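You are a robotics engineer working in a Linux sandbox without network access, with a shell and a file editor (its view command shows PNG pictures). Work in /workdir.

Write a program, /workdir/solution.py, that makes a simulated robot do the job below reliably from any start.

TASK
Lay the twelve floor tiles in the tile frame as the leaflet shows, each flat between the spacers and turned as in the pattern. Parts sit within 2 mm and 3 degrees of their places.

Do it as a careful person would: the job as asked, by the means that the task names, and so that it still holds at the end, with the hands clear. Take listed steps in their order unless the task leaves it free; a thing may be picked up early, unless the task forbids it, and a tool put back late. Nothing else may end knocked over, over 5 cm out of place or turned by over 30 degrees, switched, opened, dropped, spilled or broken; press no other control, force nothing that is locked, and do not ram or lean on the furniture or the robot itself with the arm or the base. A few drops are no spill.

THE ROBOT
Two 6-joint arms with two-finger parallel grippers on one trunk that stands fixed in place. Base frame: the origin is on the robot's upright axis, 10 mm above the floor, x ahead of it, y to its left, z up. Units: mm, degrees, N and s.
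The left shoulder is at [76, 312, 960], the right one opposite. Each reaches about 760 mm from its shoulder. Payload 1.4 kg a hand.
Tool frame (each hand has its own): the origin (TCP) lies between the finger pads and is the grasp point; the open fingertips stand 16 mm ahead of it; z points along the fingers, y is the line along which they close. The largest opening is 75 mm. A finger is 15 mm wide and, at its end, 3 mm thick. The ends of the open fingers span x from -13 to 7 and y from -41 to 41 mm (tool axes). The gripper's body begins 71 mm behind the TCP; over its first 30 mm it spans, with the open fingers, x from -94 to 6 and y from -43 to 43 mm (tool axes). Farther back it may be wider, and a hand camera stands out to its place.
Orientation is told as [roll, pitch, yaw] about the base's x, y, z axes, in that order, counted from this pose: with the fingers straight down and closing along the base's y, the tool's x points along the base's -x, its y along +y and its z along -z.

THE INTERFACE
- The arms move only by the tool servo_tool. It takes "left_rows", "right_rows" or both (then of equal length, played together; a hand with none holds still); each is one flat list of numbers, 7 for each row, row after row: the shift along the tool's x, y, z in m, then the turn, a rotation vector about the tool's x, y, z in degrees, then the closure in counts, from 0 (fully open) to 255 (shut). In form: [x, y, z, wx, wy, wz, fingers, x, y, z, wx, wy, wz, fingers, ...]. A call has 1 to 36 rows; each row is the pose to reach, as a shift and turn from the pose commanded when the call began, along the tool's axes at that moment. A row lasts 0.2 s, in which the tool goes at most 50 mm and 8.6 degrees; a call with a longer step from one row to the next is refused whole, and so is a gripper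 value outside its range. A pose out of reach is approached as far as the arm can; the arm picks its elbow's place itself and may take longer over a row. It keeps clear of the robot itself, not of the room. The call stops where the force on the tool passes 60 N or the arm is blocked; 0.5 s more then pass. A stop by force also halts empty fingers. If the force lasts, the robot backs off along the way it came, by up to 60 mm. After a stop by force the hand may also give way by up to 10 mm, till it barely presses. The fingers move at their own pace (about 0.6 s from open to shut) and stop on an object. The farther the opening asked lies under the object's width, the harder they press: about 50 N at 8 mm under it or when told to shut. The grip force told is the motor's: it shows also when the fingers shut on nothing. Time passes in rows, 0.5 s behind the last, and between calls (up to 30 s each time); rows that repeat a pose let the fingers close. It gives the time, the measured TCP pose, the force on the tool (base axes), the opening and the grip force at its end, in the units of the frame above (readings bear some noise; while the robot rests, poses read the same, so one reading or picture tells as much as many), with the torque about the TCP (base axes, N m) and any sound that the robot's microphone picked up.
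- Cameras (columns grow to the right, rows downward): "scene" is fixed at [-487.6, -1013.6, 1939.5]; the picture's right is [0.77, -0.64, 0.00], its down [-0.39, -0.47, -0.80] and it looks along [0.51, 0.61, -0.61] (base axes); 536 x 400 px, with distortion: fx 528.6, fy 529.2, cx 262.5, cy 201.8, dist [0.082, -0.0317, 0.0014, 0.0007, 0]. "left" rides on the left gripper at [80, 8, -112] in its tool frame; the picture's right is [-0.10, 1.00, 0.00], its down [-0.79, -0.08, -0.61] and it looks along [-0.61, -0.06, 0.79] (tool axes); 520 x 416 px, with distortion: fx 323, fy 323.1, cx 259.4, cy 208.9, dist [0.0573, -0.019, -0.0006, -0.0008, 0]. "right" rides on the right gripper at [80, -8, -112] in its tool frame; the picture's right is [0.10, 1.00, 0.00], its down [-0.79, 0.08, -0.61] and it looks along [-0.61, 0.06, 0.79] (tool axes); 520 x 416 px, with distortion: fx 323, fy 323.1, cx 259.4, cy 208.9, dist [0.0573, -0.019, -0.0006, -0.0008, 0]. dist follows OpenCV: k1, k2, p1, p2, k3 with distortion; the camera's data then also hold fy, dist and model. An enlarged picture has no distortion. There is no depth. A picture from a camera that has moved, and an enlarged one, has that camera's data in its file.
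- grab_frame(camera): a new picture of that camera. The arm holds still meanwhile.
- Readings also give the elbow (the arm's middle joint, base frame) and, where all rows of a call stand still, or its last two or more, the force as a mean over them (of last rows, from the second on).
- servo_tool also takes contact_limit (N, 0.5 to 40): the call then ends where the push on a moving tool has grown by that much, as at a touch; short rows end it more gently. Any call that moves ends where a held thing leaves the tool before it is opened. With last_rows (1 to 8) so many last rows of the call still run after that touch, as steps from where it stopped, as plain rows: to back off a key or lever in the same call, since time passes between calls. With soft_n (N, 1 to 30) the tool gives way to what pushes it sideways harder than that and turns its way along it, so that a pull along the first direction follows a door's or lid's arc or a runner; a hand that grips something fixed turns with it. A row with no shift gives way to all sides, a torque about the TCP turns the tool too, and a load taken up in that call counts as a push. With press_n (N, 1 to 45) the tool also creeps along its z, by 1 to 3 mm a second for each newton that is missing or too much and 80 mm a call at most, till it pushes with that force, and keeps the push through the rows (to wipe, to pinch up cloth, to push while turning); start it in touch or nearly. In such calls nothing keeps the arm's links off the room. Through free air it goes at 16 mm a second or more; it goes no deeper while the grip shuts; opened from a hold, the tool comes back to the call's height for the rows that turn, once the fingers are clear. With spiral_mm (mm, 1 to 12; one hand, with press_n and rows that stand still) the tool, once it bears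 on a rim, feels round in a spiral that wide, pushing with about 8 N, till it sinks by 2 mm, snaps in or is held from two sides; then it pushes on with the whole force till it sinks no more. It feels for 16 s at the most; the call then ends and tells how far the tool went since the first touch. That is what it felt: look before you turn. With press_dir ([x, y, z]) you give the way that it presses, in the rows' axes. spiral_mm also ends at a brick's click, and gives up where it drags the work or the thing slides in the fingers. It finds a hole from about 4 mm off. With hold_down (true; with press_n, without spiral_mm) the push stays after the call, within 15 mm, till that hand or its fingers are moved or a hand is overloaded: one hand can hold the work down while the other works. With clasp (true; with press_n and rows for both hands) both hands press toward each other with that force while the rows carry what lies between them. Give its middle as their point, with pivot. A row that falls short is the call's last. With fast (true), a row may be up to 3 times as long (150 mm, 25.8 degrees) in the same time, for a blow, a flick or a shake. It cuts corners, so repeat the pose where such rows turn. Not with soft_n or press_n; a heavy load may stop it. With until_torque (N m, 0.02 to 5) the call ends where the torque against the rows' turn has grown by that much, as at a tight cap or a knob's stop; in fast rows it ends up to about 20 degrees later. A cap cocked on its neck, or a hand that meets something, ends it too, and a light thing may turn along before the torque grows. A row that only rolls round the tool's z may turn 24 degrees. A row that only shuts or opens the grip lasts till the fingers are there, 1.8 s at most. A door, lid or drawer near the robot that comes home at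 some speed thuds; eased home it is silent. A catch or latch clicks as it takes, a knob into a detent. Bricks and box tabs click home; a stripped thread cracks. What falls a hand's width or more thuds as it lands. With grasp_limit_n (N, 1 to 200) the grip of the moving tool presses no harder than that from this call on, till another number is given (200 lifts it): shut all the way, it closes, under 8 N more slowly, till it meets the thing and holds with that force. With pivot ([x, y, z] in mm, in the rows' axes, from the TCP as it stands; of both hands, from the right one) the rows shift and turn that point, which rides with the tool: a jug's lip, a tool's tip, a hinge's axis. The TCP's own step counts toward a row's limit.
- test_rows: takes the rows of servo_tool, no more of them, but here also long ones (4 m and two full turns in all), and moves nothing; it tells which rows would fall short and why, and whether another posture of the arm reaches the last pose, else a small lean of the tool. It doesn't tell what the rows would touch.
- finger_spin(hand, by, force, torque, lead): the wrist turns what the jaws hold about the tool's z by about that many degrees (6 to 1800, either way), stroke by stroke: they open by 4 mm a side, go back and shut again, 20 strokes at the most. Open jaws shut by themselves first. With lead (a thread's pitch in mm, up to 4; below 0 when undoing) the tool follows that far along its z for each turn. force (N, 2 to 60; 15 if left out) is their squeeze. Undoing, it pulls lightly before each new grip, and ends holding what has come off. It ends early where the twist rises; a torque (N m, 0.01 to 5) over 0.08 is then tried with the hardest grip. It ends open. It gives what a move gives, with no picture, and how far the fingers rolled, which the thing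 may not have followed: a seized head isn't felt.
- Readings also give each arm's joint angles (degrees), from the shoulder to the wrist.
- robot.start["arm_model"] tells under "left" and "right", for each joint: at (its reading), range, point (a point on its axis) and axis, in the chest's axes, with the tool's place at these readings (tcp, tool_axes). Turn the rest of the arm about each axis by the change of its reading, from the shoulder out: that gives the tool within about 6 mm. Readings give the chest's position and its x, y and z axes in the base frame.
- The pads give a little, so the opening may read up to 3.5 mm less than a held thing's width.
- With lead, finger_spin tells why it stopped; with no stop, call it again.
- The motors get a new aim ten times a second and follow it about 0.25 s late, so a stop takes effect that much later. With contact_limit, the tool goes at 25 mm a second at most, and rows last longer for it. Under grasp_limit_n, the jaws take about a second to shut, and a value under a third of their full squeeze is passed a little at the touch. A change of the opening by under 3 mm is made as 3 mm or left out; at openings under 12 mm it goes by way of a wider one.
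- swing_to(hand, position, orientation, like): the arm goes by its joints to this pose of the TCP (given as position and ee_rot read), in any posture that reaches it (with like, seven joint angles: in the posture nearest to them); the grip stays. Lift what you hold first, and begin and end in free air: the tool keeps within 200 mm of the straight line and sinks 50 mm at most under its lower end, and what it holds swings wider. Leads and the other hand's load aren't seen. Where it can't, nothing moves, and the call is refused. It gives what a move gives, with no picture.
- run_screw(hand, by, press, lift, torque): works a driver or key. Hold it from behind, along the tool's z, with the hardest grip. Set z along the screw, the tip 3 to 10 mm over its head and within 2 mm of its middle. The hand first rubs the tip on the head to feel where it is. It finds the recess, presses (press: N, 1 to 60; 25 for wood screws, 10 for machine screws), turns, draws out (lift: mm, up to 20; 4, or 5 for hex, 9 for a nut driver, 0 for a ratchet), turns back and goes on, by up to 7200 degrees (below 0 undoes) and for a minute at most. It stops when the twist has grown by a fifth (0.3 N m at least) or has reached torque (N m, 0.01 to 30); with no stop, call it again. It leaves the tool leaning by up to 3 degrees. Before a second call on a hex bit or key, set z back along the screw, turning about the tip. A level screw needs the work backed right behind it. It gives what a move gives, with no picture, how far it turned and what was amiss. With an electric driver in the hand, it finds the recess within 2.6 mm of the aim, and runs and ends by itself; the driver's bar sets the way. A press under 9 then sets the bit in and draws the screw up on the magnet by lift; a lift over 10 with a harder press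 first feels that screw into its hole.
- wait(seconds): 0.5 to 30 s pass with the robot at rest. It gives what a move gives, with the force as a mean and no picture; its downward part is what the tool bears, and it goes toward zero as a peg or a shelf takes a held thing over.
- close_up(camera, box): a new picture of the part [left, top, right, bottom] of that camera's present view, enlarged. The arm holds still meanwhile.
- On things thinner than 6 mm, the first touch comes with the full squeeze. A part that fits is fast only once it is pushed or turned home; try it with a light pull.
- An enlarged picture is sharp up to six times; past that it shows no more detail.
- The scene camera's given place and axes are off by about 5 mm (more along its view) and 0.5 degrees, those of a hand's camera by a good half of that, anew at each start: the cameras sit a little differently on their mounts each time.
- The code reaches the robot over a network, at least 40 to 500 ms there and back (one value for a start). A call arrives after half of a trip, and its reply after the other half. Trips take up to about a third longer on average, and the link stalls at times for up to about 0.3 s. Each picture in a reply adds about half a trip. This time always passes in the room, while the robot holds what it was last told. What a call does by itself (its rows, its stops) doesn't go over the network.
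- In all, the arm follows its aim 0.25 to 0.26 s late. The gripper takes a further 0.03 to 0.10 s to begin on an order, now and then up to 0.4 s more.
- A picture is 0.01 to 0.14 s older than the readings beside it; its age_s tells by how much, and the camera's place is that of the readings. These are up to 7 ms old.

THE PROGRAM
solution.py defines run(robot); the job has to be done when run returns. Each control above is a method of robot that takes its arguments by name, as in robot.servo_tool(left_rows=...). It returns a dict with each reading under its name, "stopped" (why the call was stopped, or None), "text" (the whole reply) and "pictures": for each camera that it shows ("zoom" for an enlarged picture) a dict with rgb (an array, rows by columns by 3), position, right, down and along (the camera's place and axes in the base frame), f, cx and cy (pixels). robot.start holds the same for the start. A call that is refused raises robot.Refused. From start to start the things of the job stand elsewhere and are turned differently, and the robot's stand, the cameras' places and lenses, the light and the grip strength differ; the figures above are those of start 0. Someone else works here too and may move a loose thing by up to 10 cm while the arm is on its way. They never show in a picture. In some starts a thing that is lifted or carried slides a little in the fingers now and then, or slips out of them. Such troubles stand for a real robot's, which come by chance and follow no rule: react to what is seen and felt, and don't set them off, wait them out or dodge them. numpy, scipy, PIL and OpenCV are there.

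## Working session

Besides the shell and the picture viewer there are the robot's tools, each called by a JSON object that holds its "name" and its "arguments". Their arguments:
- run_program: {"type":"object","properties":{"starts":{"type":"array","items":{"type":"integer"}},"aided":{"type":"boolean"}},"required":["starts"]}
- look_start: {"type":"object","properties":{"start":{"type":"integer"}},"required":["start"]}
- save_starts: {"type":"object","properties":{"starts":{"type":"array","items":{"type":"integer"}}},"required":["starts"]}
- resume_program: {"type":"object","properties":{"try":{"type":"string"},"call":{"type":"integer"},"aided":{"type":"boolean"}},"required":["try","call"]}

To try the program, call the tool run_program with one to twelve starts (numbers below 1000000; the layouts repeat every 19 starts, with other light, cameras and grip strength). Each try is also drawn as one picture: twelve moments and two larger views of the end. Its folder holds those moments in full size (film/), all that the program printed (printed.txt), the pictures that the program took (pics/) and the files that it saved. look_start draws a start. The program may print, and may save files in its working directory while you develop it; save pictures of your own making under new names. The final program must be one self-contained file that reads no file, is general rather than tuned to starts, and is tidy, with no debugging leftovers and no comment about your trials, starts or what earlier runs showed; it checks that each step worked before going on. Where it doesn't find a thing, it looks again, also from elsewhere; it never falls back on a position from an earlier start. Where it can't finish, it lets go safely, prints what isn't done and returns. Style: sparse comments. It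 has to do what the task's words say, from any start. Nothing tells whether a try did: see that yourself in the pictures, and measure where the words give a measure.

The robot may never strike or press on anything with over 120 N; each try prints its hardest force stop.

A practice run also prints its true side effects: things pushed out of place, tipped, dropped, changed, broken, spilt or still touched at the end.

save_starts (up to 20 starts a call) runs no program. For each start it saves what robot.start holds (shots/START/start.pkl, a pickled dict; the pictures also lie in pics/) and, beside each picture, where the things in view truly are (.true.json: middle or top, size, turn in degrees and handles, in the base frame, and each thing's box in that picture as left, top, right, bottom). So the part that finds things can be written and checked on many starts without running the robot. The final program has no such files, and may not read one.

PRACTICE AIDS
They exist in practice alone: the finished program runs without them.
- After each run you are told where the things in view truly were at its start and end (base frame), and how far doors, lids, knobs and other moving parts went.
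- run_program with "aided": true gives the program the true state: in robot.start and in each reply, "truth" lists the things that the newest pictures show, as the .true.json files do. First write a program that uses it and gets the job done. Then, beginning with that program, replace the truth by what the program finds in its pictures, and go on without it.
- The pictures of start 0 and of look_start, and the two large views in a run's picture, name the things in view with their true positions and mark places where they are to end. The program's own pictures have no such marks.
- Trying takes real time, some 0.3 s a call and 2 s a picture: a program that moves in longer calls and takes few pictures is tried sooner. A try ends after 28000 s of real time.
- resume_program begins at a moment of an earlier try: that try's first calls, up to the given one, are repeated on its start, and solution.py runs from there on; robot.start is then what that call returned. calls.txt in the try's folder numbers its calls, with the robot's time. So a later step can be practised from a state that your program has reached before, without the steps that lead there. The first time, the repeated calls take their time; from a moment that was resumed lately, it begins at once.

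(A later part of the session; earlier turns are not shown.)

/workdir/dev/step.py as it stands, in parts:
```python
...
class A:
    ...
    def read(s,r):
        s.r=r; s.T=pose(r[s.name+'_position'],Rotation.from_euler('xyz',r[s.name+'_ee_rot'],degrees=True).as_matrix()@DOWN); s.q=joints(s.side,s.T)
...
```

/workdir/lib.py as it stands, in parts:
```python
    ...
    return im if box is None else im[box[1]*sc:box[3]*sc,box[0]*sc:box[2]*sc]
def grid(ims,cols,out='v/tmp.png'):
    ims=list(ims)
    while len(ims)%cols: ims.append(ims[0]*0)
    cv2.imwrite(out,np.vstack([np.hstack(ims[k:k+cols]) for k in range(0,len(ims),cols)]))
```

View /workdir/runs/025_start42/film.png

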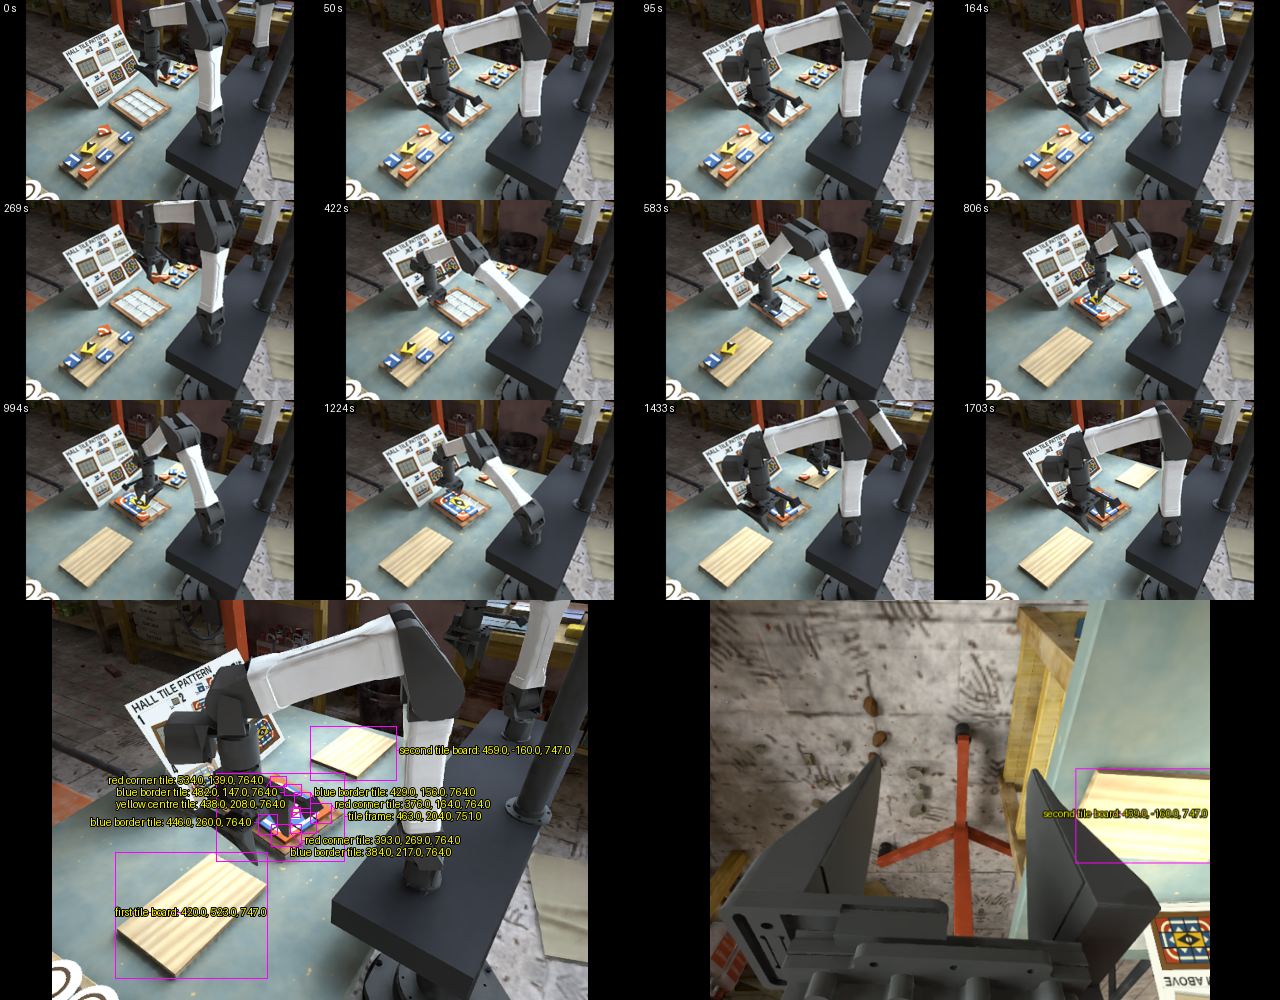

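```bash
cd /workdir && cat > chk.py <<'E'
import sys,numpy as np
def check(text):
    for ln in text.strip().split('\n'):
        s,f,*ts=[p.split() for p in ln.split(';')]
        fx,fy,fz,fa=map(float,f); c,sn=np.cos(np.radians(fa)),np.sin(np.radians(fa))
        worst=0;wa=0;dz=set();cells={}
        for col,*v in ts:
            x,y,z,a=map(float,v); u,w=c*(x-fx)+sn*(y-fy),-sn*(x-fx)+c*(y-fy)
            i,j=round(u/53+1.5),round(w/53+1); worst=max(worst,np.hypot(u-(i-1.5)*53,w-(j-1)*53))
            k=round((a-fa)/90); wa=max(wa,abs(a-fa-90*k)); dz.add(z-fz); cells[j,i]=col+str(k%4)
        print(s[0],len(ts),'max off %.1f mm, %.0f deg'%(worst,wa),'dz',dz,' '.join(cells.get((j,i),'--') for j in range(3) for i in range(4)))
if __name__=='__main__': check(sys.stdin.read())
E
python3 chk.py <<'E'
38;469 175 741 -96;r 408 101 753 84;b 524 196 753 -96;b 414 153 753 84;r 530 249 753 -96;b 520 144 753 -96;y 467 149 753 84;y 472 201 753 -96;b 462 96 753 174;r 423 260 753 -6;b 476 255 753 -6;b 418 208 753 84;r 515 90 753 174
39;489 54 756 172;r 403 11 769 82;b 569 44 769 -98;b 508 -2 769 172;r 576 97 769 -98;b 523 104 769 -8;y 463 58 769 -8;y 517 51 769 172;b 457 4 769 172;r 562 -10 769 172;b 471 110 769 -8;b 410 65 769 82;r 417 118 769 -8
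40;505 115 753 -88;r 449 193 766 2;b 559 90 766 -88;b 451 141 766 92;r 557 197 766 -88;b 558 144 766 -88;y 505 141 766 -88;y 506 89 766 91;b 453 86 766 92;r 560 37 766 -178;b 508 35 766 -178;b 504 195 766 2;r 454 33 766 92
41;530 36 758 -77;r 496 -54 771 103;b 513 114 771 13;b 549 -42 771 -167;r 564 126 771 -77;b 577 73 771 -77;y 537 11 771 103;y 525 61 771 -77;b 484 -3 771 103;r 601 -30 771 -167;b 472 49 771 103;b 589 21 771 -77;r 460 102 771 13
42;463 204 751 171;r 376 164 764 81;b 446 260 764 -9;b 482 147 764 171;r 393 269 764 -9;b 498 252 764 -9;y 438 208 764 -9;b 384 217 764 81;r 534 139 764 171;b 429 156 764 171;r 550 244 764 -98
43;487 77 742 -62;r 404 123 755 28;b 522 125 755 -62;b 525 6 755 -152;r 497 172 755 -63;b 451 148 755 28;y 475 99 755 -62;y 500 53 755 118;b 452 27 755 118;r 477 -19 755 118;b 547 78 755 -62;b 428 75 755 118;r 572 30 755 -152
44;560 43 751 91;r 614 -36 763 -179;b 557 122 763 1;b 562 -37 763 -179;r 612 124 763 -89;b 614 17 763 -89;y 560 17 763 91;y 560 69 763 -89;b 507 16 763 91;r 508 -38 763 91;b 506 68 763 91;b 613 70 763 -89;r 504 122 763 1
45;500 33 751 41;r 405 20 763 41;b 516 -25 763 -139;b 555 11 763 -139;r 595 46 763 -139;b 561 86 763 -49;y 481 15 763 41;y 520 51 763 -138;b 440 -20 763 131;r 475 -60 763 131;b 485 91 763 41;b 445 56 763 41;r 525 126 763 -49
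46;519 44 747 -95;r 458 -31 759 85;b 575 66 759 -95;b 463 24 759 85;r 580 119 759 -95;b 570 14 759 -95;y 516 19 759 85;y 522 71 759 -95;b 511 -35 759 175;r 564 -40 759 175;b 527 124 759 -5;b 468 76 759 85;r 473 128 759 -5
47;487 55 754 -94;r 428 -21 766 86;b 542 78 766 -94;b 432 31 766 86;b 493 135 766 -4;y 485 27 766 86;y 490 81 766 -94;b 482 -25 766 176;r 535 -29 766 176;b 538 25 766 -94;b 436 86 766 86;r 439 138 766 -4
48;509 154 757 16;r 417 183 770 16;b 498 94 770 -164;b 432 131 770 106;r 599 124 770 -164;b 549 110 770 -164;y 482 147 770 16;y 534 161 770 -164;b 586 176 770 -74;b 468 197 770 16;b 520 212 770 16;r 447 80 770 106
49;461 86 748 -90;r 407 6 761 90;b 515 58 761 -90;b 461 5 761 179;r 515 165 761 -90;b 515 112 761 -90;y 462 113 761 -90;y 460 60 761 90;b 407 112 761 90;r 513 5 761 180;b 462 166 761 0;b 407 60 761 90;r 408 166 761 0
E
cat > endv.py <<'E'
import sys,glob,cv2,json,numpy as np
ims=[]
for d in sorted(glob.glob(f'runs/{sys.argv[1]}_start*')):
    fs=sorted(glob.glob(d+'/pics/*_zoom.png'),key=lambda f:int(f.split('/')[-1].split('_')[0]))
    im=cv2.imread(fs[-6])[:330]; im=cv2.resize(im,None,fx=.75,fy=.75,interpolation=cv2.INTER_AREA)
    cv2.putText(im,d.split('start')[-1],(5,22),0,.7,(0,255,0),2); ims.append(im)
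while len(ims)%3: ims.append(ims[0]*0)
cv2.imwrite('v/ends.png',np.vstack([np.hstack(ims[k:k+3]) for k in range(0,len(ims),3)]))
E
python3 endv.py 025
```

```text
38 12 max off 1.6 mm, 0 deg dz {12.0} r1 b2 b2 r2 b1 y0 y2 b3 r0 b0 b0 r3
39 12 max off 2.0 mm, 0 deg dz {13.0} r1 b2 b2 r2 b1 y0 y2 b3 r0 b0 b0 r3
40 12 max off 1.9 mm, 1 deg dz {13.0} r1 b2 b2 r2 b1 y0 y2 b3 r0 b0 b0 r3
41 12 max off 1.8 mm, 0 deg dz {13.0} r1 b2 b2 r2 b1 y0 y2 b3 r0 b0 b0 r3
42 10 max off 1.2 mm, 1 deg dz {13.0} r1 b2 b2 r2 -- -- y2 b3 r0 b0 b0 r3
43 12 max off 1.9 mm, 1 deg dz {13.0} r1 b2 b2 r2 b1 y0 y2 b3 r0 b0 b0 r3
44 12 max off 1.7 mm, 0 deg dz {12.0} r1 b2 b2 r2 b1 y0 y2 b3 r0 b0 b0 r3
45 12 max off 1.4 mm, 1 deg dz {12.0} r1 b2 b2 r2 b1 y0 y2 b3 r0 b0 b0 r3
46 12 max off 2.0 mm, 0 deg dz {12.0} r1 b2 b2 r2 b1 y0 y2 b3 r0 b0 b0 r3
47 11 max off 1.6 mm, 0 deg dz {12.0} r1 b2 b2 r2 b1 y0 y2 b3 -- b0 b0 r3
48 11 max off 1.8 mm, 0 deg dz {13.0} r1 b2 b2 r2 b1 y0 y2 b3 r0 b0 b0 --
49 12 max off 1.8 mm, 1 deg dz {13.0} r1 b2 b2 r2 b1 y0 y2 b3 r0 b0 b0 r3
```

View /workdir/v/ends.png

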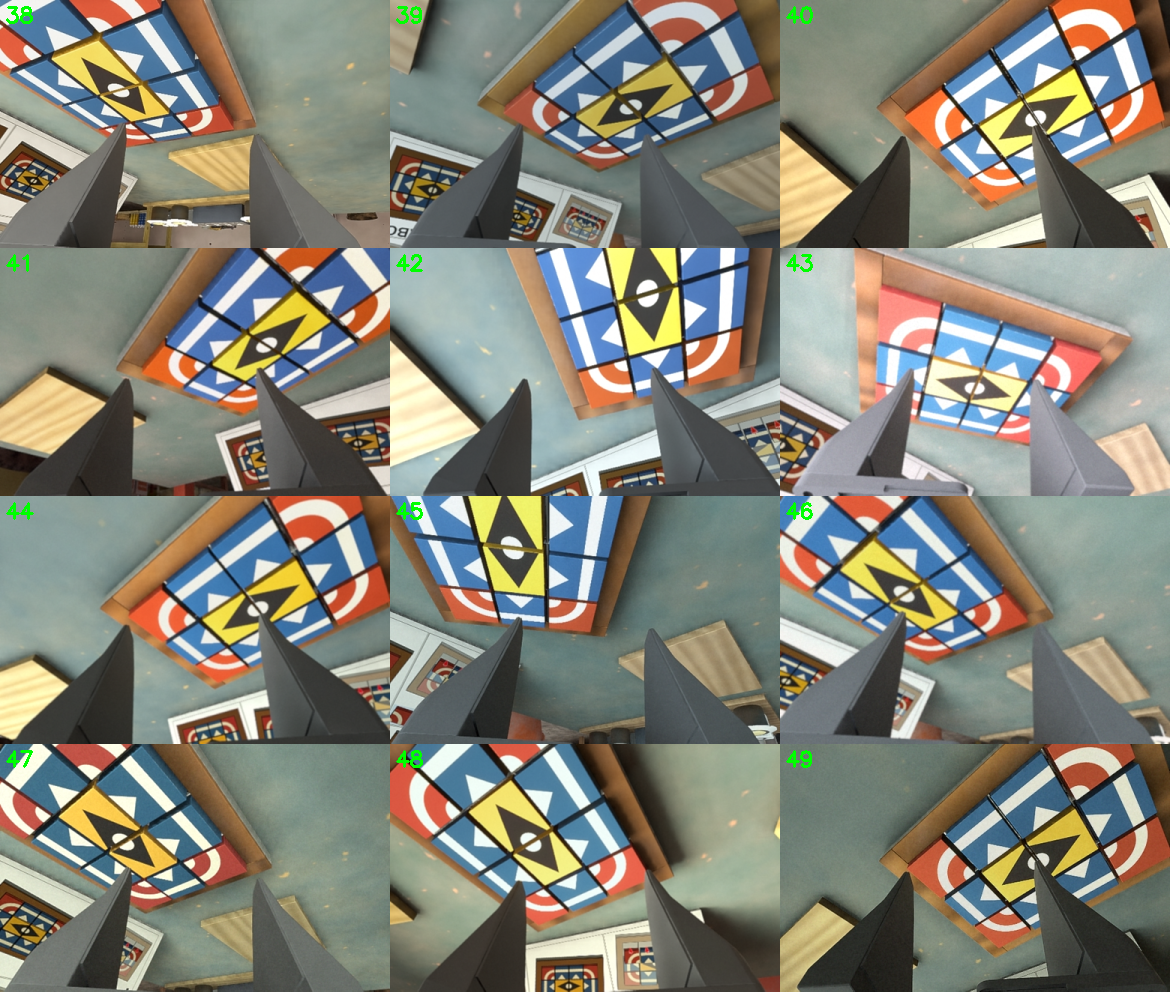

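{"name": "run_program", "arguments": {"starts": [50,51,52,53,54,55,56,1009,20317,777215]}}

```text
start 50: the program ran to its end; ended at 1649 s after 926 calls; force stops 0; side effects: none; picture: runs/026_start50/film.png
truly, at the start (base frame, mm): tile frame middle [521.0, 147.0, 751.0], turned 95.0 degrees; red corner tile middle [477.0, -89.0, 760.0], turned 112.0 degrees; blue border tile middle [432.0, 522.0, 760.0], turned -90.0 degrees; blue border tile middle [483.0, -167.0, 760.0], turned -76.0 degrees; red corner tile middle [432.0, 604.0, 760.0], turned -1.0 degrees; blue border tile middle [433.0, 440.0, 760.0], turned -89.0 degrees; yellow centre tile middle [506.0, -236.0, 760.0], turned 6.0 degrees; yellow centre tile middle [514.0, 522.0, 760.0], turned 0.0 degrees; blue border tile middle [402.0, -84.0, 760.0], turned 100.0 degrees; red corner tile middle [419.0, -263.0, 760.0], turned 8.0 degrees; blue border tile middle [514.0, 604.0, 760.0], turned -179.0 degrees; blue border tile middle [413.0, -165.0, 760.0], turned 6.0 degrees; red corner tile middle [515.0, 440.0, 760.0], turned 0.0 degrees; first tile board middle [473.0, 522.0, 746.0], turned -90.0 degrees; second tile board middle [454.0, -160.0, 746.0], turned -82.0 degrees
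truly, at the end (base frame, mm): tile frame middle [521.0, 147.0, 751.0], turned 94.0 degrees; red corner tile middle [581.0, 72.0, 763.0], turned -175.0 degrees; blue border tile middle [572.0, 179.0, 763.0], turned -86.0 degrees; blue border tile middle [469.0, 117.0, 763.0], turned 95.0 degrees; red corner tile middle [461.0, 223.0, 763.0], turned 4.0 degrees; blue border tile middle [576.0, 126.0, 763.0], turned -86.0 degrees; yellow centre tile middle [519.0, 174.0, 763.0], turned -86.0 degrees; yellow centre tile middle [523.0, 122.0, 763.0], turned 95.0 degrees; blue border tile middle [528.0, 67.0, 763.0], turned -176.0 degrees; blue border tile middle [515.0, 226.0, 763.0], turned 4.0 degrees; blue border tile middle [465.0, 170.0, 763.0], turned 94.0 degrees; red corner tile middle [568.0, 231.0, 763.0], turned -86.0 degrees; first tile board middle [473.0, 522.0, 746.0], turned -90.0 degrees; second tile board middle [454.0, -160.0, 746.0], turned -82.0 degrees
Setback: right arm: stopped in row 18 (right hand): the held thing left the tool; the commanded pose is now the measured one.
Setback: the fingers do not get round the tile.
All twelve tiles are laid.

start 51: the program ran to its end; ended at 1980 s after 905 calls; force stops 0; side effects: none; picture: runs/026_start51/film.png
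truly, at the start (base frame, mm): tile frame middle [463.0, 155.0, 749.0], turned 91.0 degrees; red corner tile middle [574.0, -38.0, 759.0], turned -63.0 degrees; blue border tile middle [387.0, 496.0, 759.0], turned -87.0 degrees; blue border tile middle [575.0, -118.0, 759.0], turned -170.0 degrees; red corner tile middle [383.0, 578.0, 759.0], turned 2.0 degrees; blue border tile middle [391.0, 414.0, 759.0], turned -86.0 degrees; yellow centre tile middle [586.0, -199.0, 759.0], turned 6.0 degrees; yellow centre tile middle [457.0, 507.0, 759.0], turned 18.0 degrees; blue border tile middle [482.0, -48.0, 759.0], turned 100.0 degrees; red corner tile middle [505.0, -210.0, 759.0], turned -83.0 degrees; blue border tile middle [465.0, 582.0, 759.0], turned -176.0 degrees; blue border tile middle [503.0, -138.0, 759.0], turned -73.0 degrees; red corner tile middle [473.0, 418.0, 759.0], turned 3.0 degrees; first tile board middle [428.0, 498.0, 745.0], turned -87.0 degrees
truly, at the end (base frame, mm): tile frame middle [463.0, 155.0, 749.0], turned 91.0 degrees; red corner tile middle [408.0, 234.0, 762.0], turned 1.0 degrees; blue border tile middle [517.0, 182.0, 762.0], turned -89.0 degrees; blue border tile middle [409.0, 180.0, 762.0], turned 91.0 degrees; red corner tile middle [516.0, 236.0, 762.0], turned -89.0 degrees; blue border tile middle [518.0, 129.0, 762.0], turned -89.0 degrees; yellow centre tile middle [464.0, 182.0, 762.0], turned -89.0 degrees; yellow centre tile middle [465.0, 129.0, 762.0], turned 91.0 degrees; blue border tile middle [461.0, 235.0, 762.0], turned 1.0 degrees; red corner tile middle [411.0, 74.0, 762.0], turned 91.0 degrees; blue border tile middle [465.0, 75.0, 762.0], turned -179.0 degrees; blue border tile middle [410.0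, 128.0, 762.0], turned 91.0 degrees; red corner tile middle [518.0, 76.0, 762.0], turned -179.0 degrees; first tile board middle [428.0, 498.0, 745.0], turned -87.0 degrees
Setback: left arm: stopped in row 6 (left hand): the held thing left the tool; the commanded pose is now the measured one.
All twelve tiles are laid.

start 52: the program ran to its end; ended at 1917 s after 999 calls; force stops 0; side effects: none; picture: runs/026_start52/film.png
truly, at the start (base frame, mm): tile frame middle [475.0, 189.0, 752.0], turned 69.0 degrees; red corner tile middle [553.0, -97.0, 761.0], turned -6.0 degrees; blue border tile middle [404.0, 498.0, 761.0], turned -84.0 degrees; blue border tile middle [557.0, -168.0, 761.0], turned 18.0 degrees; red corner tile middle [413.0, 598.0, 761.0], turned -82.0 degrees; blue border tile middle [412.0, 417.0, 761.0], turned -83.0 degrees; yellow centre tile middle [541.0, -261.0, 761.0], turned -6.0 degrees; yellow centre tile middle [485.0, 507.0, 761.0], turned 6.0 degrees; blue border tile middle [472.0, -91.0, 761.0], turned 88.0 degrees; red corner tile middle [466.0, -246.0, 761.0], turned -148.0 degrees; blue border tile middle [477.0, 588.0, 761.0], turned -173.0 degrees; blue border tile middle [466.0, -173.0, 761.0], turned -6.0 degrees; red corner tile middle [494.0, 425.0, 761.0], turned 6.0 degrees; first tile board middle [445.0, 502.0, 747.0], turned -84.0 degrees; second tile board middle [506.0, -176.0, 747.0], turned -94.0 degrees
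truly, at the end (base frame, mm): tile frame middle [475.0, 189.0, 752.0], turned 69.0 degrees; red corner tile middle [396.0, 133.0, 764.0], turned 69.0 degrees; blue border tile middle [515.0, 144.0, 764.0], turned -111.0 degrees; blue border tile middle [415.0, 183.0, 764.0], turned 69.0 degrees; red corner tile middle [496.0, 94.0, 764.0], turned 159.0 degrees; blue border tile middle [534.0, 193.0, 764.0], turned -111.0 degrees; yellow centre tile middle [466.0, 164.0, 764.0], turned 69.0 degrees; yellow centre tile middle [484.0, 213.0, 764.0], turned -111.0 degrees; blue border tile middle [504.0, 263.0, 764.0], turned -21.0 degrees; red corner tile middle [454.0, 283.0, 764.0], turned -21.0 degrees; blue border tile middle [435.0, 233.0, 764.0], turned 69.0 degrees; blue border tile middle [447.0, 114.0, 764.0], turned 159.0 degrees; red corner tile middle [553.0, 243.0, 764.0], turned -111.0 degrees; first tile board middle [445.0, 502.0, 747.0], turned -84.0 degrees
Setback: the fingers do not get round the tile.
All twelve tiles are laid.

start 53: the program ran to its end; ended at 1520 s after 898 calls; force stops 0; side effects: none; picture: runs/026_start53/film.png
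truly, at the start (base frame, mm): tile frame middle [458.0, 132.0, 751.0], turned 175.0 degrees; red corner tile middle [520.0, -128.0, 761.0], turned -13.0 degrees; blue border tile middle [380.0, 504.0, 761.0], turned -89.0 degrees; blue border tile middle [505.0, -208.0, 761.0], turned 171.0 degrees; red corner tile middle [384.0, 574.0, 761.0], turned 85.0 degrees; blue border tile middle [387.0, 405.0, 761.0], turned -125.0 degrees; yellow centre tile middle [501.0, -298.0, 761.0], turned -172.0 degrees; yellow centre tile middle [462.0, 506.0, 761.0], turned 1.0 degrees; blue border tile middle [439.0, -113.0, 761.0], turned 81.0 degrees; red corner tile middle [413.0, -283.0, 761.0], turned 95.0 degrees; blue border tile middle [461.0, 588.0, 761.0], turned -178.0 degrees; blue border tile middle [424.0, -193.0, 761.0], turned -13.0 degrees; red corner tile middle [464.0, 424.0, 761.0], turned 1.0 degrees; first tile board middle [421.0, 505.0, 747.0], turned -89.0 degrees; second tile board middle [465.0, -201.0, 747.0], turned -101.0 degrees
truly, at the end (base frame, mm): tile frame middle [458.0, 132.0, 751.0], turned 175.0 degrees; red corner tile middle [374.0, 85.0, 764.0], turned 85.0 degrees; blue border tile middle [490.0, 182.0, 764.0], turned -5.0 degrees; blue border tile middle [481.0, 76.0, 764.0], turned 175.0 degrees; red corner tile middle [383.0, 191.0, 764.0], turned -5.0 degrees; blue border tile middle [436.0, 187.0, 764.0], turned -5.0 degrees; yellow centre tile middle [433.0, 134.0, 764.0], turned -5.0 degrees; yellow centre tile middle [485.0, 130.0, 764.0], turned 175.0 degrees; blue border tile middle [378.0, 138.0, 764.0], turned 85.0 degrees; red corner tile middle [534.0, 72.0, 764.0], turned 175.0 degrees; blue border tile middle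 [538.0, 126.0, 764.0], turned -95.0 degrees; blue border tile middle [429.0, 82.0, 764.0], turned 175.0 degrees; red corner tile middle [543.0, 179.0, 764.0], turned -95.0 degrees; first tile board middle [421.0, 505.0, 747.0], turned -89.0 degrees; second tile board middle [465.0, -201.0, 747.0], turned -101.0 degrees
Setback: the frame is not where it was.
All twelve tiles are laid.

start 54: the program ran to its end; ended at 2932 s after 1439 calls; force stops 0; side effects: none; picture: runs/026_start54/film.png
truly, at the start (base frame, mm): tile frame middle [472.0, 68.0, 751.0], turned -66.0 degrees; red corner tile middle [463.0, -189.0, 761.0], turned -65.0 degrees; blue border tile middle [425.0, 390.0, 761.0], turned -11.0 degrees; blue border tile middle [443.0, -290.0, 761.0], turned 169.0 degrees; red corner tile middle [444.0, 479.0, 761.0], turned 56.0 degrees; blue border tile middle [427.0, 300.0, 761.0], turned -95.0 degrees; yellow centre tile middle [434.0, -375.0, 761.0], turned -146.0 degrees; yellow centre tile middle [517.0, 373.0, 761.0], turned -6.0 degrees; blue border tile middle [381.0, -192.0, 761.0], turned 79.0 degrees; red corner tile middle [342.0, -375.0, 761.0], turned -164.0 degrees; blue border tile middle [525.0, 455.0, 761.0], turned 175.0 degrees; blue border tile middle [382.0, -262.0, 761.0], turned -114.0 degrees; red corner tile middle [509.0, 292.0, 761.0], turned -6.0 degrees; second tile board middle [403.0, -281.0, 747.0], turned -103.0 degrees; first tile board middle [476.0, 377.0, 747.0], turned -96.0 degrees
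truly, at the end (base frame, mm): tile frame middle [472.0, 68.0, 751.0], turned -66.0 degrees; red corner tile middle [390.0, 119.0, 764.0], turned 24.0 degrees; blue border tile middle [509.0, 114.0, 764.0], turned -66.0 degrees; blue border tile middle [506.0, -5.0, 764.0], turned -156.0 degrees; red corner tile middle [489.0, 163.0, 764.0], turned -66.0 degrees; blue border tile middle [532.0, 65.0, 764.0], turned -66.0 degrees; yellow centre tile middle [343.0, -16.0, 765.0], turned -57.0 degrees; yellow centre tile middle [483.0, 45.0, 764.0], turned 114.0 degrees; blue border tile middle [414.0, 71.0, 764.0], turned 114.0 degrees; red corner tile middle [456.0, -27.0, 764.0], turned 114.0 degrees; blue border tile middle [440.0, 141.0, 764.0], turned 24.0 degrees; blue border tile middle [434.0, 22.0, 764.0], turned 114.0 degrees; red corner tile middle [554.0, 17.0, 764.0], turned -156.0 degrees; first tile board middle [476.0, 377.0, 747.0], turned -96.0 degrees; second tile board middle [403.0, -281.0, 747.0], turned -103.0 degrees
Setback: the fingers do not get round the tile.
Setback: left arm: stopped in row 16 (left hand): the held thing left the tool; the commanded pose is now the measured one.
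Setback: right arm: stopped in row 17 (right hand): the held thing left the tool; the commanded pose is now the measured one.
Not laid, or not seen to be seated: yellow tile in row 2, column 3

start 55: the program ran to its end; ended at 1682 s after 799 calls; force stops 0; side effects: none; picture: runs/026_start55/film.png
truly, at the start (base frame, mm): tile frame middle [460.0, -7.0, 752.0], turned -92.0 degrees; red corner tile middle [464.0, -252.0, 762.0], turned -9.0 degrees; blue border tile middle [450.0, 333.0, 762.0], turned -96.0 degrees; blue border tile middle [440.0, -319.0, 762.0], turned -96.0 degrees; red corner tile middle [459.0, 415.0, 762.0], turned -7.0 degrees; blue border tile middle [429.0, 260.0, 762.0], turned -5.0 degrees; yellow centre tile middle [445.0, -415.0, 762.0], turned -9.0 degrees; yellow centre tile middle [537.0, 311.0, 762.0], turned -164.0 degrees; blue border tile middle [382.0, -243.0, 762.0], turned 85.0 degrees; red corner tile middle [364.0, -406.0, 762.0], turned -98.0 degrees; blue border tile middle [540.0, 407.0, 762.0], turned 175.0 degrees; blue border tile middle [373.0, -324.0, 762.0], turned -9.0 degrees; red corner tile middle [523.0, 243.0, 762.0], turned -6.0 degrees; second tile board middle [414.0, -329.0, 748.0], turned -97.0 degrees; first tile board middle [491.0, 329.0, 748.0], turned -96.0 degrees
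truly, at the end (base frame, mm): tile frame middle [461.0, -6.0, 752.0], turned -92.0 degrees; red corner tile middle [511.0, -88.0, 765.0], turned 178.0 degrees; blue border tile middle [463.0, 74.0, 765.0], turned -2.0 degrees; blue border tile middle [408.0, 23.0, 765.0], turned 88.0 degrees; red corner tile middle [517.0, 72.0, 765.0], turned -92.0 degrees; blue border tile middle [515.0, 18.0, 765.0], turned -92.0 degrees; yellow centre tile middle [459.0, -32.0, 765.0], turned 88.0 degrees; yellow centre tile middle [462.0, 20.0, 765.0], turned -92.0 degrees; blue border tile middle [513.0, -34.0, 765.0], turned -92.0 degrees; red corner tile middle [404.0, -83.0, 765.0], turned 88.0 degrees; blue border tile middle [407.0, -31.0, 765.0], turned 88.0 degrees; blue border tile middle [458.0, -86.0, 765.0], turned 178.0 degrees; red corner tile middle [410.0, 76.0, 765.0], turned -2.0 degrees; second tile board middle [414.0, -329.0, 748.0], turned -97.0 degrees; first tile board middle [491.0, 329.0, 748.0], turned -96.0 degrees
All twelve tiles are laid.

start 56: the program ran to its end; ended at 1928 s after 935 calls; force stops 0; side effects: none; picture: runs/026_start56/film.png
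truly, at the start (base frame, mm): tile frame middle [482.0, 135.0, 747.0], turned -114.0 degrees; red corner tile middle [554.0, -160.0, 756.0], turned -17.0 degrees; blue border tile middle [455.0, 444.0, 756.0], turned -91.0 degrees; blue border tile middle [533.0, -239.0, 756.0], turned 167.0 degrees; red corner tile middle [456.0, 526.0, 756.0], turned -2.0 degrees; blue border tile middle [454.0, 362.0, 756.0], turned -90.0 degrees; yellow centre tile middle [537.0, 443.0, 756.0], turned -1.0 degrees; blue border tile middle [465.0, -125.0, 756.0], turned 172.0 degrees; red corner tile middle [419.0, -289.0, 756.0], turned -160.0 degrees; blue border tile middle [538.0, 525.0, 756.0], turned -180.0 degrees; blue border tile middle [454.0, -218.0, 756.0], turned -17.0 degrees; red corner tile middle [536.0, 361.0, 756.0], turned -1.0 degrees; second tile board middle [494.0, -229.0, 742.0], turned -105.0 degrees; first tile board middle [496.0, 443.0, 742.0], turned -91.0 degrees
truly, at the end (base frame, mm): tile frame middle [482.0, 135.0, 747.0], turned -114.0 degrees; red corner tile middle [401.0, 84.0, 759.0], turned 66.0 degrees; blue border tile middle [521.0, 89.0, 759.0], turned -114.0 degrees; blue border tile middle [423.0, 132.0, 759.0], turned 66.0 degrees; red corner tile middle [563.0, 185.0, 759.0], turned -114.0 degrees; blue border tile middle [542.0, 137.0, 759.0], turned -114.0 degrees; yellow centre tile middle [472.0, 111.0, 759.0], turned 66.0 degrees; blue border tile middle [451.0, 61.0, 759.0], turned 156.0 degrees; red corner tile middle [466.0, 230.0, 759.0], turned -24.0 degrees; blue border tile middle [514.0, 208.0, 759.0], turned -24.0 degrees; blue border tile middle [445.0, 181.0, 759.0], turned 66.0 degrees; red corner tile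 middle [500.0, 40.0, 759.0], turned 156.0 degrees; first tile board middle [496.0, 443.0, 742.0], turned -91.0 degrees; second tile board middle [494.0, -229.0, 742.0], turned -105.0 degrees
Setback: the fingers do not get round the tile.
All twelve tiles are laid.

start 1009: the program ran to its end; ended at 1969 s after 995 calls; force stops 0; side effects: none; picture: runs/026_start1009/film.png
truly, at the start (base frame, mm): tile frame middle [505.0, 116.0, 753.0], turned -88.0 degrees; red corner tile middle [481.0, -178.0, 763.0], turned -9.0 degrees; blue border tile middle [459.0, 436.0, 763.0], turned -98.0 degrees; blue border tile middle [471.0, -260.0, 763.0], turned 175.0 degrees; red corner tile middle [471.0, 518.0, 763.0], turned -9.0 degrees; blue border tile middle [462.0, 338.0, 763.0], turned -6.0 degrees; yellow centre tile middle [482.0, -334.0, 763.0], turned 157.0 degrees; yellow centre tile middle [540.0, 424.0, 763.0], turned -8.0 degrees; blue border tile middle [399.0, -169.0, 763.0], turned 85.0 degrees; red corner tile middle [381.0, -332.0, 763.0], turned -98.0 degrees; blue border tile middle [552.0, 506.0, 763.0], turned 173.0 degrees; blue border tile middle [390.0, -251.0, 763.0], turned -9.0 degrees; red corner tile middle [528.0, 343.0, 763.0], turned -8.0 degrees; first tile board middle [500.0, 430.0, 749.0], turned -98.0 degrees; second tile board middle [431.0, -255.0, 749.0], turned -97.0 degrees
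truly, at the end (base frame, mm): tile frame middle [505.0, 116.0, 753.0], turned -88.0 degrees; red corner tile middle [454.0, 34.0, 766.0], turned 92.0 degrees; blue border tile middle [560.0, 91.0, 766.0], turned -88.0 degrees; blue border tile middle [451.0, 141.0, 766.0], turned 92.0 degrees; red corner tile middle [556.0, 198.0, 766.0], turned -88.0 degrees; blue border tile middle [558.0, 145.0, 766.0], turned -88.0 degrees; yellow centre tile middle [504.0, 142.0, 766.0], turned -88.0 degrees; yellow centre tile middle [506.0, 89.0, 766.0], turned 92.0 degrees; blue border tile middle [503.0, 196.0, 766.0], turned 2.0 degrees; red corner tile middle [560.0, 37.0, 766.0], turned -178.0 degrees; blue border tile middle [508.0, 37.0, 766.0], turned -178.0 degrees; blue border tile middle [452.0, 87.0, 766.0], turned 92.0 degrees; red corner tile middle [449.0, 194.0, 766.0], turned 2.0 degrees; first tile board middle [500.0, 430.0, 749.0], turned -98.0 degrees; second tile board middle [431.0, -255.0, 749.0], turned -97.0 degrees
Setback: left arm: stopped in row 8 (left hand): the held thing left the tool; the commanded pose is now the measured one.
Setback: left arm: stopped in row 7 (left hand): the held thing left the tool; the commanded pose is now the measured one.
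Setback: right arm: stopped in row 7 (right hand): the held thing left the tool; the commanded pose is now the measured one.
Setback: right arm: stopped in row 6 (right hand): the held thing left the tool; the commanded pose is now the measured one.
All twelve tiles are laid.

start 20317: the program ran to its end; ended at 6058 s after 2781 calls; force stops 0; side effects: none; picture: runs/026_start20317/film.png
truly, at the start (base frame, mm): tile frame middle [559.0, 44.0, 751.0], turned 91.0 degrees; red corner tile middle [579.0, -300.0, 760.0], turned 156.0 degrees; blue border tile middle [534.0, 342.0, 760.0], turned 161.0 degrees; blue border tile middle [545.0, -378.0, 760.0], turned 167.0 degrees; red corner tile middle [521.0, 425.0, 760.0], turned 25.0 degrees; blue border tile middle [511.0, 243.0, 760.0], turned -94.0 degrees; yellow centre tile middle [523.0, -457.0, 760.0], turned -17.0 degrees; yellow centre tile middle [600.0, 318.0, 760.0], turned -5.0 degrees; blue border tile middle [488.0, -277.0, 760.0], turned 77.0 degrees; red corner tile middle [444.0, -435.0, 760.0], turned -106.0 degrees; blue border tile middle [607.0, 399.0, 760.0], turned 176.0 degrees; blue border tile middle [466.0, -356.0, 760.0], turned -17.0 degrees; red corner tile middle [593.0, 236.0, 760.0], turned -5.0 degrees; second tile board middle [505.0, -367.0, 746.0], turned -105.0 degrees; first tile board middle [559.0, 321.0, 746.0], turned -95.0 degrees
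truly, at the end (base frame, mm): tile frame middle [566.0, 46.0, 751.0], turned 93.0 degrees; red corner tile middle [641.0, -102.0, 748.0], turned -180.0 degrees; blue border tile middle [561.0, 125.0, 763.0], turned 3.0 degrees; blue border tile middle [572.0, -34.0, 763.0], turned -177.0 degrees; red corner tile middle [615.0, 129.0, 763.0], turned -87.0 degrees; blue border tile middle [621.0, 22.0, 763.0], turned -86.0 degrees; yellow centre tile middle [568.0, 19.0, 763.0], turned 93.0 degrees; yellow centre tile middle [565.0, 72.0, 763.0], turned -87.0 degrees; red corner tile middle [624.0, -31.0, 763.0], turned -176.0 degrees; blue border tile middle [511.0, 69.0, 763.0], turned 94.0 degrees; blue border tile middle [515.0, 17.0, 763.0], turned 94.0 degrees; red corner tile middle [518.0, -37.0, 763.0], turned 94.0 degrees; second tile board middle [505.0, -367.0, 746.0], turned -105.0 degrees; first tile board middle [559.0, 321.0, 746.0], turned -95.0 degrees
e tile.
Setback: the fingers do not get round the tile.
Setback: the fingers do not get over the tile.
Setback: the fingers do not get round the tile.
Setback: the fingers do not get round the tile.
Setback: the fingers do not get over the tile.
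Setback: the fingers do not get round the tile.
Setback: the fingers do not get over the tile.
Setback: the fingers do not get over the tile.
Setback: the fingers do not get round the tile.
Setback: the fingers do not get round the tile.
Setback: the fingers do not get over the tile.
Setback: the fingers do not get round the tile.
Setback: the fingers do not get round the tile.
Setback: the fingers do not get round the tile.
Setback: the fingers do not get round the tile.
Setback: the fingers do not get round the tile.
Setback: the fingers do not get round the tile.
Setback: the fingers do not get round the tile.
Setback: the fingers do not get round the tile.
Setback: the fingers do not get over the tile.
Setback: the fingers do not get round the tile.
Setback: the fingers do not get over the tile.
Setback: the fingers do not get over the tile.
Setback: the fingers do not get round the tile.
Setback: the fingers do not get over the tile.
Setback: the fingers do not get round the tile.
Setback: the fingers do not get over the tile.
Setback: the fingers do not get over the tile.
Setback: the fingers do not get round the tile.
Setback: the fingers do not get round the tile.
Setback: the fingers do not get round the tile.
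Setback: the fingers do not get round the tile.
Setback: the fingers do not get round the tile.
Setback: the fingers do not get over the tile.
Setback: the fingers do not get round the tile.
Setback: the fingers do not get over the tile.
Setback: the fingers do not get round the tile.
Setback: the fingers do not get round the tile.
Setback: the fingers do not get over the tile.
Setback: the fingers do not get round the tile.
Setback: the fingers do not get round the tile.
Setback: the fingers do not get over the tile.
Setback: the fingers do not get round the tile.
Setback: the fingers do not get round the tile.
Setback: the fingers do not get over the tile.
Setback: the fingers do not get round the tile.
Setback: the fingers do not get round the tile.
Setback: the fingers do not get over the tile.
Setback: the fingers do not get over the tile.
Setback: the fingers do not get over the tile.
Setback: the fingers do not get over the tile.
Not laid, or not seen to be seated: red tile in row 3, column 4

start 777215: the program ran to its end; ended at 1367 s after 776 calls; force stops 0; side effects: none; picture: runs/026_start777215/film.png
truly, at the start (base frame, mm): tile frame middle [489.0, 54.0, 756.0], turned 172.0 degrees; red corner tile middle [578.0, -144.0, 766.0], turned -89.0 degrees; blue border tile middle [427.0, 400.0, 766.0], turned 104.0 degrees; blue border tile middle [575.0, -245.0, 766.0], turned -178.0 degrees; red corner tile middle [409.0, 486.0, 766.0], turned 2.0 degrees; blue border tile middle [419.0, 322.0, 766.0], turned -86.0 degrees; yellow centre tile middle [587.0, -331.0, 766.0], turned -125.0 degrees; yellow centre tile middle [496.0, 409.0, 766.0], turned 3.0 degrees; blue border tile middle [493.0, -162.0, 766.0], turned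 92.0 degrees; red corner tile middle [492.0, -326.0, 766.0], turned -91.0 degrees; blue border tile middle [488.0, 508.0, 766.0], turned -61.0 degrees; blue border tile middle [493.0, -244.0, 766.0], turned -2.0 degrees; red corner tile middle [501.0, 327.0, 766.0], turned 3.0 degrees; first tile board middle [455.0, 406.0, 752.0], turned -87.0 degrees; second tile board middle [534.0, -244.0, 752.0], turned -90.0 degrees
truly, at the end (base frame, mm): tile frame middle [490.0, 54.0, 756.0], turned 172.0 degrees; red corner tile middle [404.0, 12.0, 769.0], turned 82.0 degrees; blue border tile middle [411.0, 65.0, 769.0], turned 82.0 degrees; blue border tile middle [509.0, -1.0, 769.0], turned 172.0 degrees; red corner tile middle [576.0, 97.0, 769.0], turned -98.0 degrees; blue border tile middle [523.0, 104.0, 769.0], turned -8.0 degrees; yellow centre tile middle [464.0, 59.0, 769.0], turned -8.0 degrees; yellow centre tile middle [517.0, 51.0, 769.0], turned 172.0 degrees; blue border tile middle [456.0, 5.0, 769.0], turned 172.0 degrees; red corner tile middle [562.0, -9.0, 769.0], turned 172.0 degrees; blue border tile middle [471.0, 111.0, 769.0], turned -7.0 degrees; blue border tile middle [569.0, 44.0, 769.0], turned -98.0 degrees; red corner tile middle [418.0, 118.0, 769.0], turned -8.0 degrees; first tile board middle [455.0, 406.0, 752.0], turned -87.0 degrees; second tile board middle [534.0, -244.0, 752.0], turned -90.0 degrees
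All twelve tiles are laid.
```

View /workdir/runs/026_start54/film.png

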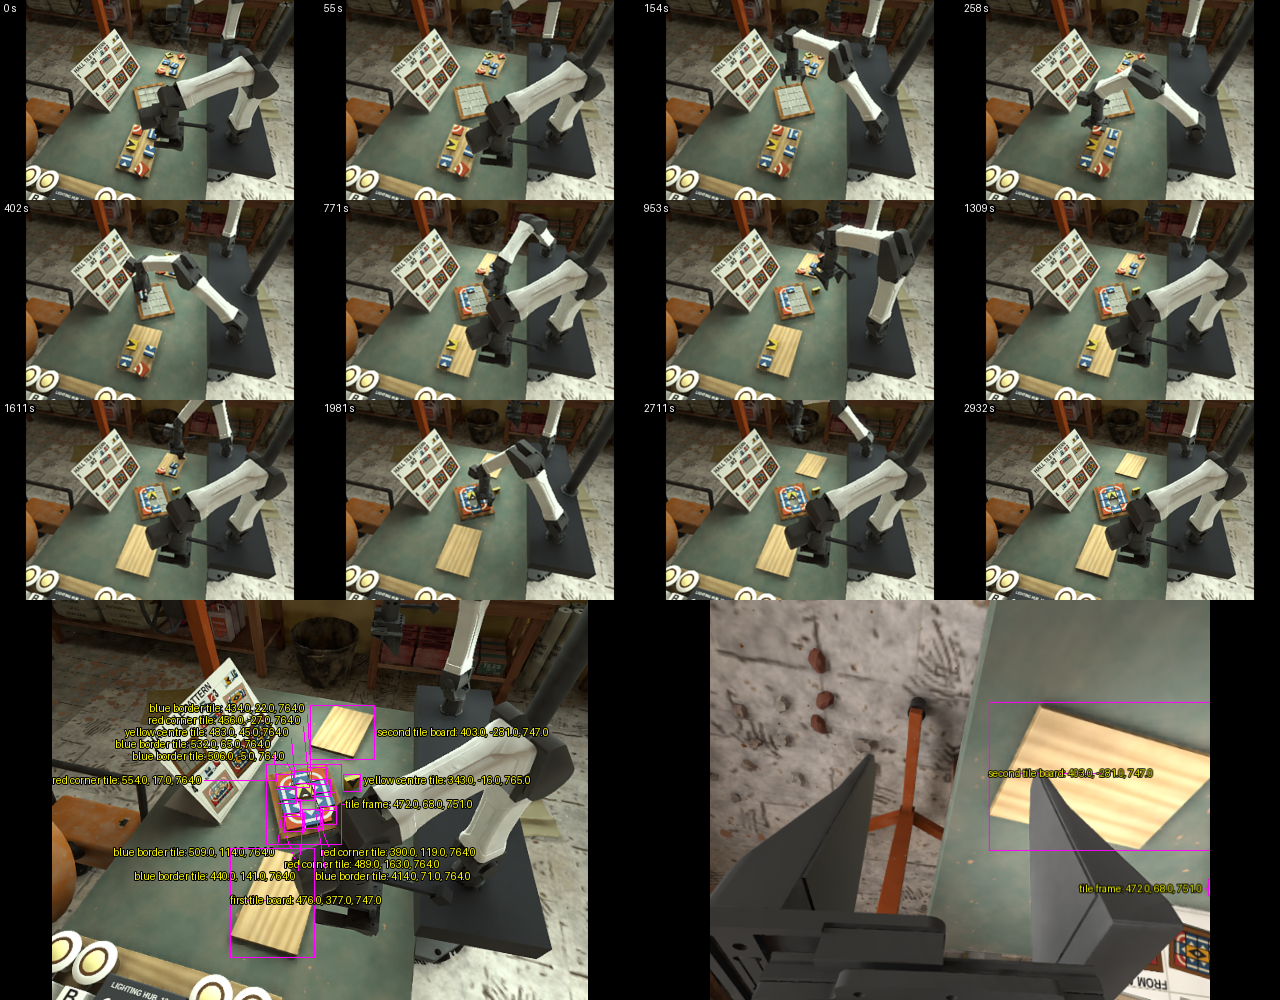

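View /workdir/runs/026_start20317/film.png

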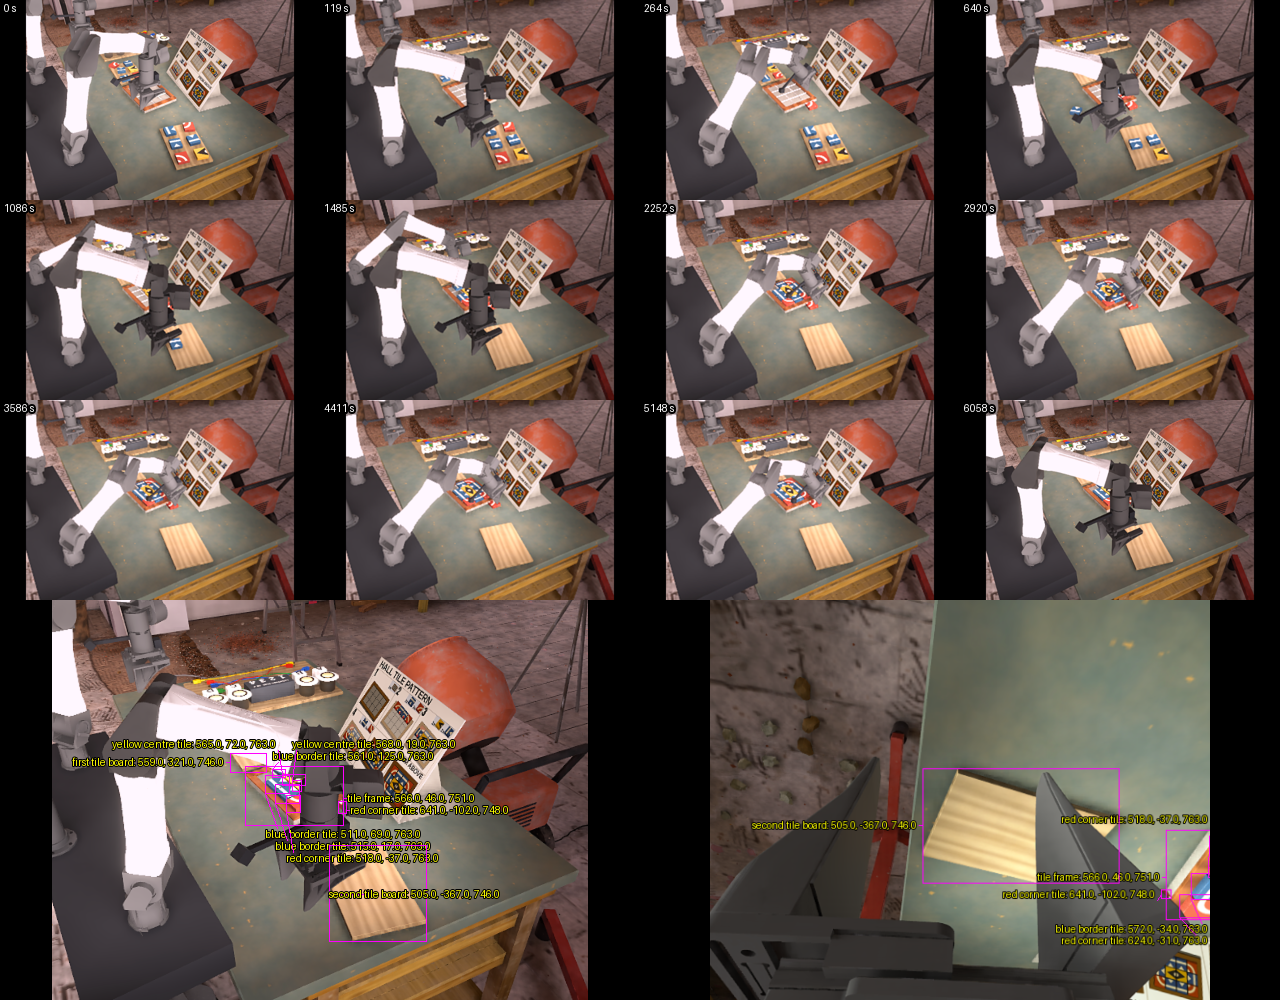

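```bash
cd /workdir; uniq -c runs/026_start20317/printed.txt | head -8 | cut -c1-160; sort runs/026_start20317/printed.txt | uniq -c | cut -c1-140; head -3 runs/026_start20317/calls.txt; grep -v -E 's (close_up|servo_tool|swing_to)$' runs/026_start20317/calls.txt | head -5;  grep -v -E 's (close_up|servo_tool|swing_to)$' runs/026_start54/calls.txt | head -5; ls runs/026_start54/pics | sort -n | head -8; cat runs/026_start54/pics/$(ls runs/026_start54/pics | grep zoom.json | sort -n | sed -n 30p)
```

```text
      1 Setback: right arm: stopped in row 14 (right hand): the held thing left the tool; the commanded pose is now the measured one.
      1 Setback: the fingers do not get round the tile.
      1 Setback: the fingers do not get over the tile.
      2 Setback: the fingers do not get round the tile.
      1 Setback: the fingers do not get over the tile.
      3 Setback: the fingers do not get round the tile.
      1 Setback: the fingers do not get over the tile.
      4 Setback: the fingers do not get round the tile.
      1 Not laid, or not seen to be seated: red tile in row 3, column 4
      1 Setback: right arm: stopped in row 14 (right hand): the held thing left the tool; the commanded pose is now the measured one.
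     29 Setback: the fingers do not get over the tile.
     49 Setback: the fingers do not get round the tile.
1 0.8 s swing_to
2 1.6 s swing_to
3 6.7 s servo_tool
000_left.json
000_left.png
000_right.json
000_right.png
000_scene.json
000_scene.png
012_zoom.json
012_zoom.png
{"position": [478.8, 163.1, 837.0], "right": [-0.9717, 0.2328, 0.0403], "down": [0.1255, 0.364, 0.9229], "along": [0.2001, 0.9019, -0.3828], "f": 330.5, "cx": 258.9, "cy": 209.2, "age_s": 0.035}
```

```bash
cd /workdir && cat > pt.py <<'E'
import sys,glob,cv2,json,numpy as np
# pt.py run:time ...  -> montage of the first wide zoom picture after each time
ims=[]
for a in sys.argv[1:]:
    d,t=a.split(':'); d='runs/'+d
    fs=sorted(glob.glob(d+'/pics/*_zoom.png')+glob.glob('keep/'+d[5:]+'/*_zoom.png'),key=lambda f:int(f.split('/')[-1].split('_')[0]))
    cs=[l.split() for l in open(d+'/calls.txt') if 'close_up' in l]
    for c,f in zip(cs[len(cs)-len(fs):],fs):
        j=json.load(open(f[:-3]+'json'))
        if float(c[1])>=float(t) and j['f']<360: break
    im=cv2.imread(f); cv2.putText(im,f"{d[9:]} #{c[0]} {c[1]}s",(5,400),0,.6,(0,255,0),2); ims.append(im); print(a,c[0],j['position'],j['along'])
while len(ims)%2: ims.append(ims[0]*0)
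cv2.imwrite('v/tmp.png',np.vstack([np.hstack(ims[k:k+2]) for k in range(0,len(ims),2)]))
E
python3 pt.py 026_start20317:225 026_start20317:262 026_start20317:2200 026_start20317:2260 026_start54:740 026_start54:771
```

```text
026_start20317:225 111 [439.9, -255.8, 861.5] [0.9244, -0.3011, -0.2344]
026_start20317:262 130 [381.3, -162.3, 1015.8] [0.7514, 0.4146, -0.5132]
026_start20317:2200 1114 [484.5, -109.3, 856.0] [0.922, 0.0208, -0.3868]
026_start20317:2260 1144 [478.1, -108.6, 852.9] [0.9122, 0.0155, -0.4094]
026_start54:740 397 [377.1, -312.3, 887.9] [0.3983, -0.4467, -0.8013]
026_start54:771 421 [242.2, 96.7, 1042.2] [0.3647, -0.5274, -0.7674]
```

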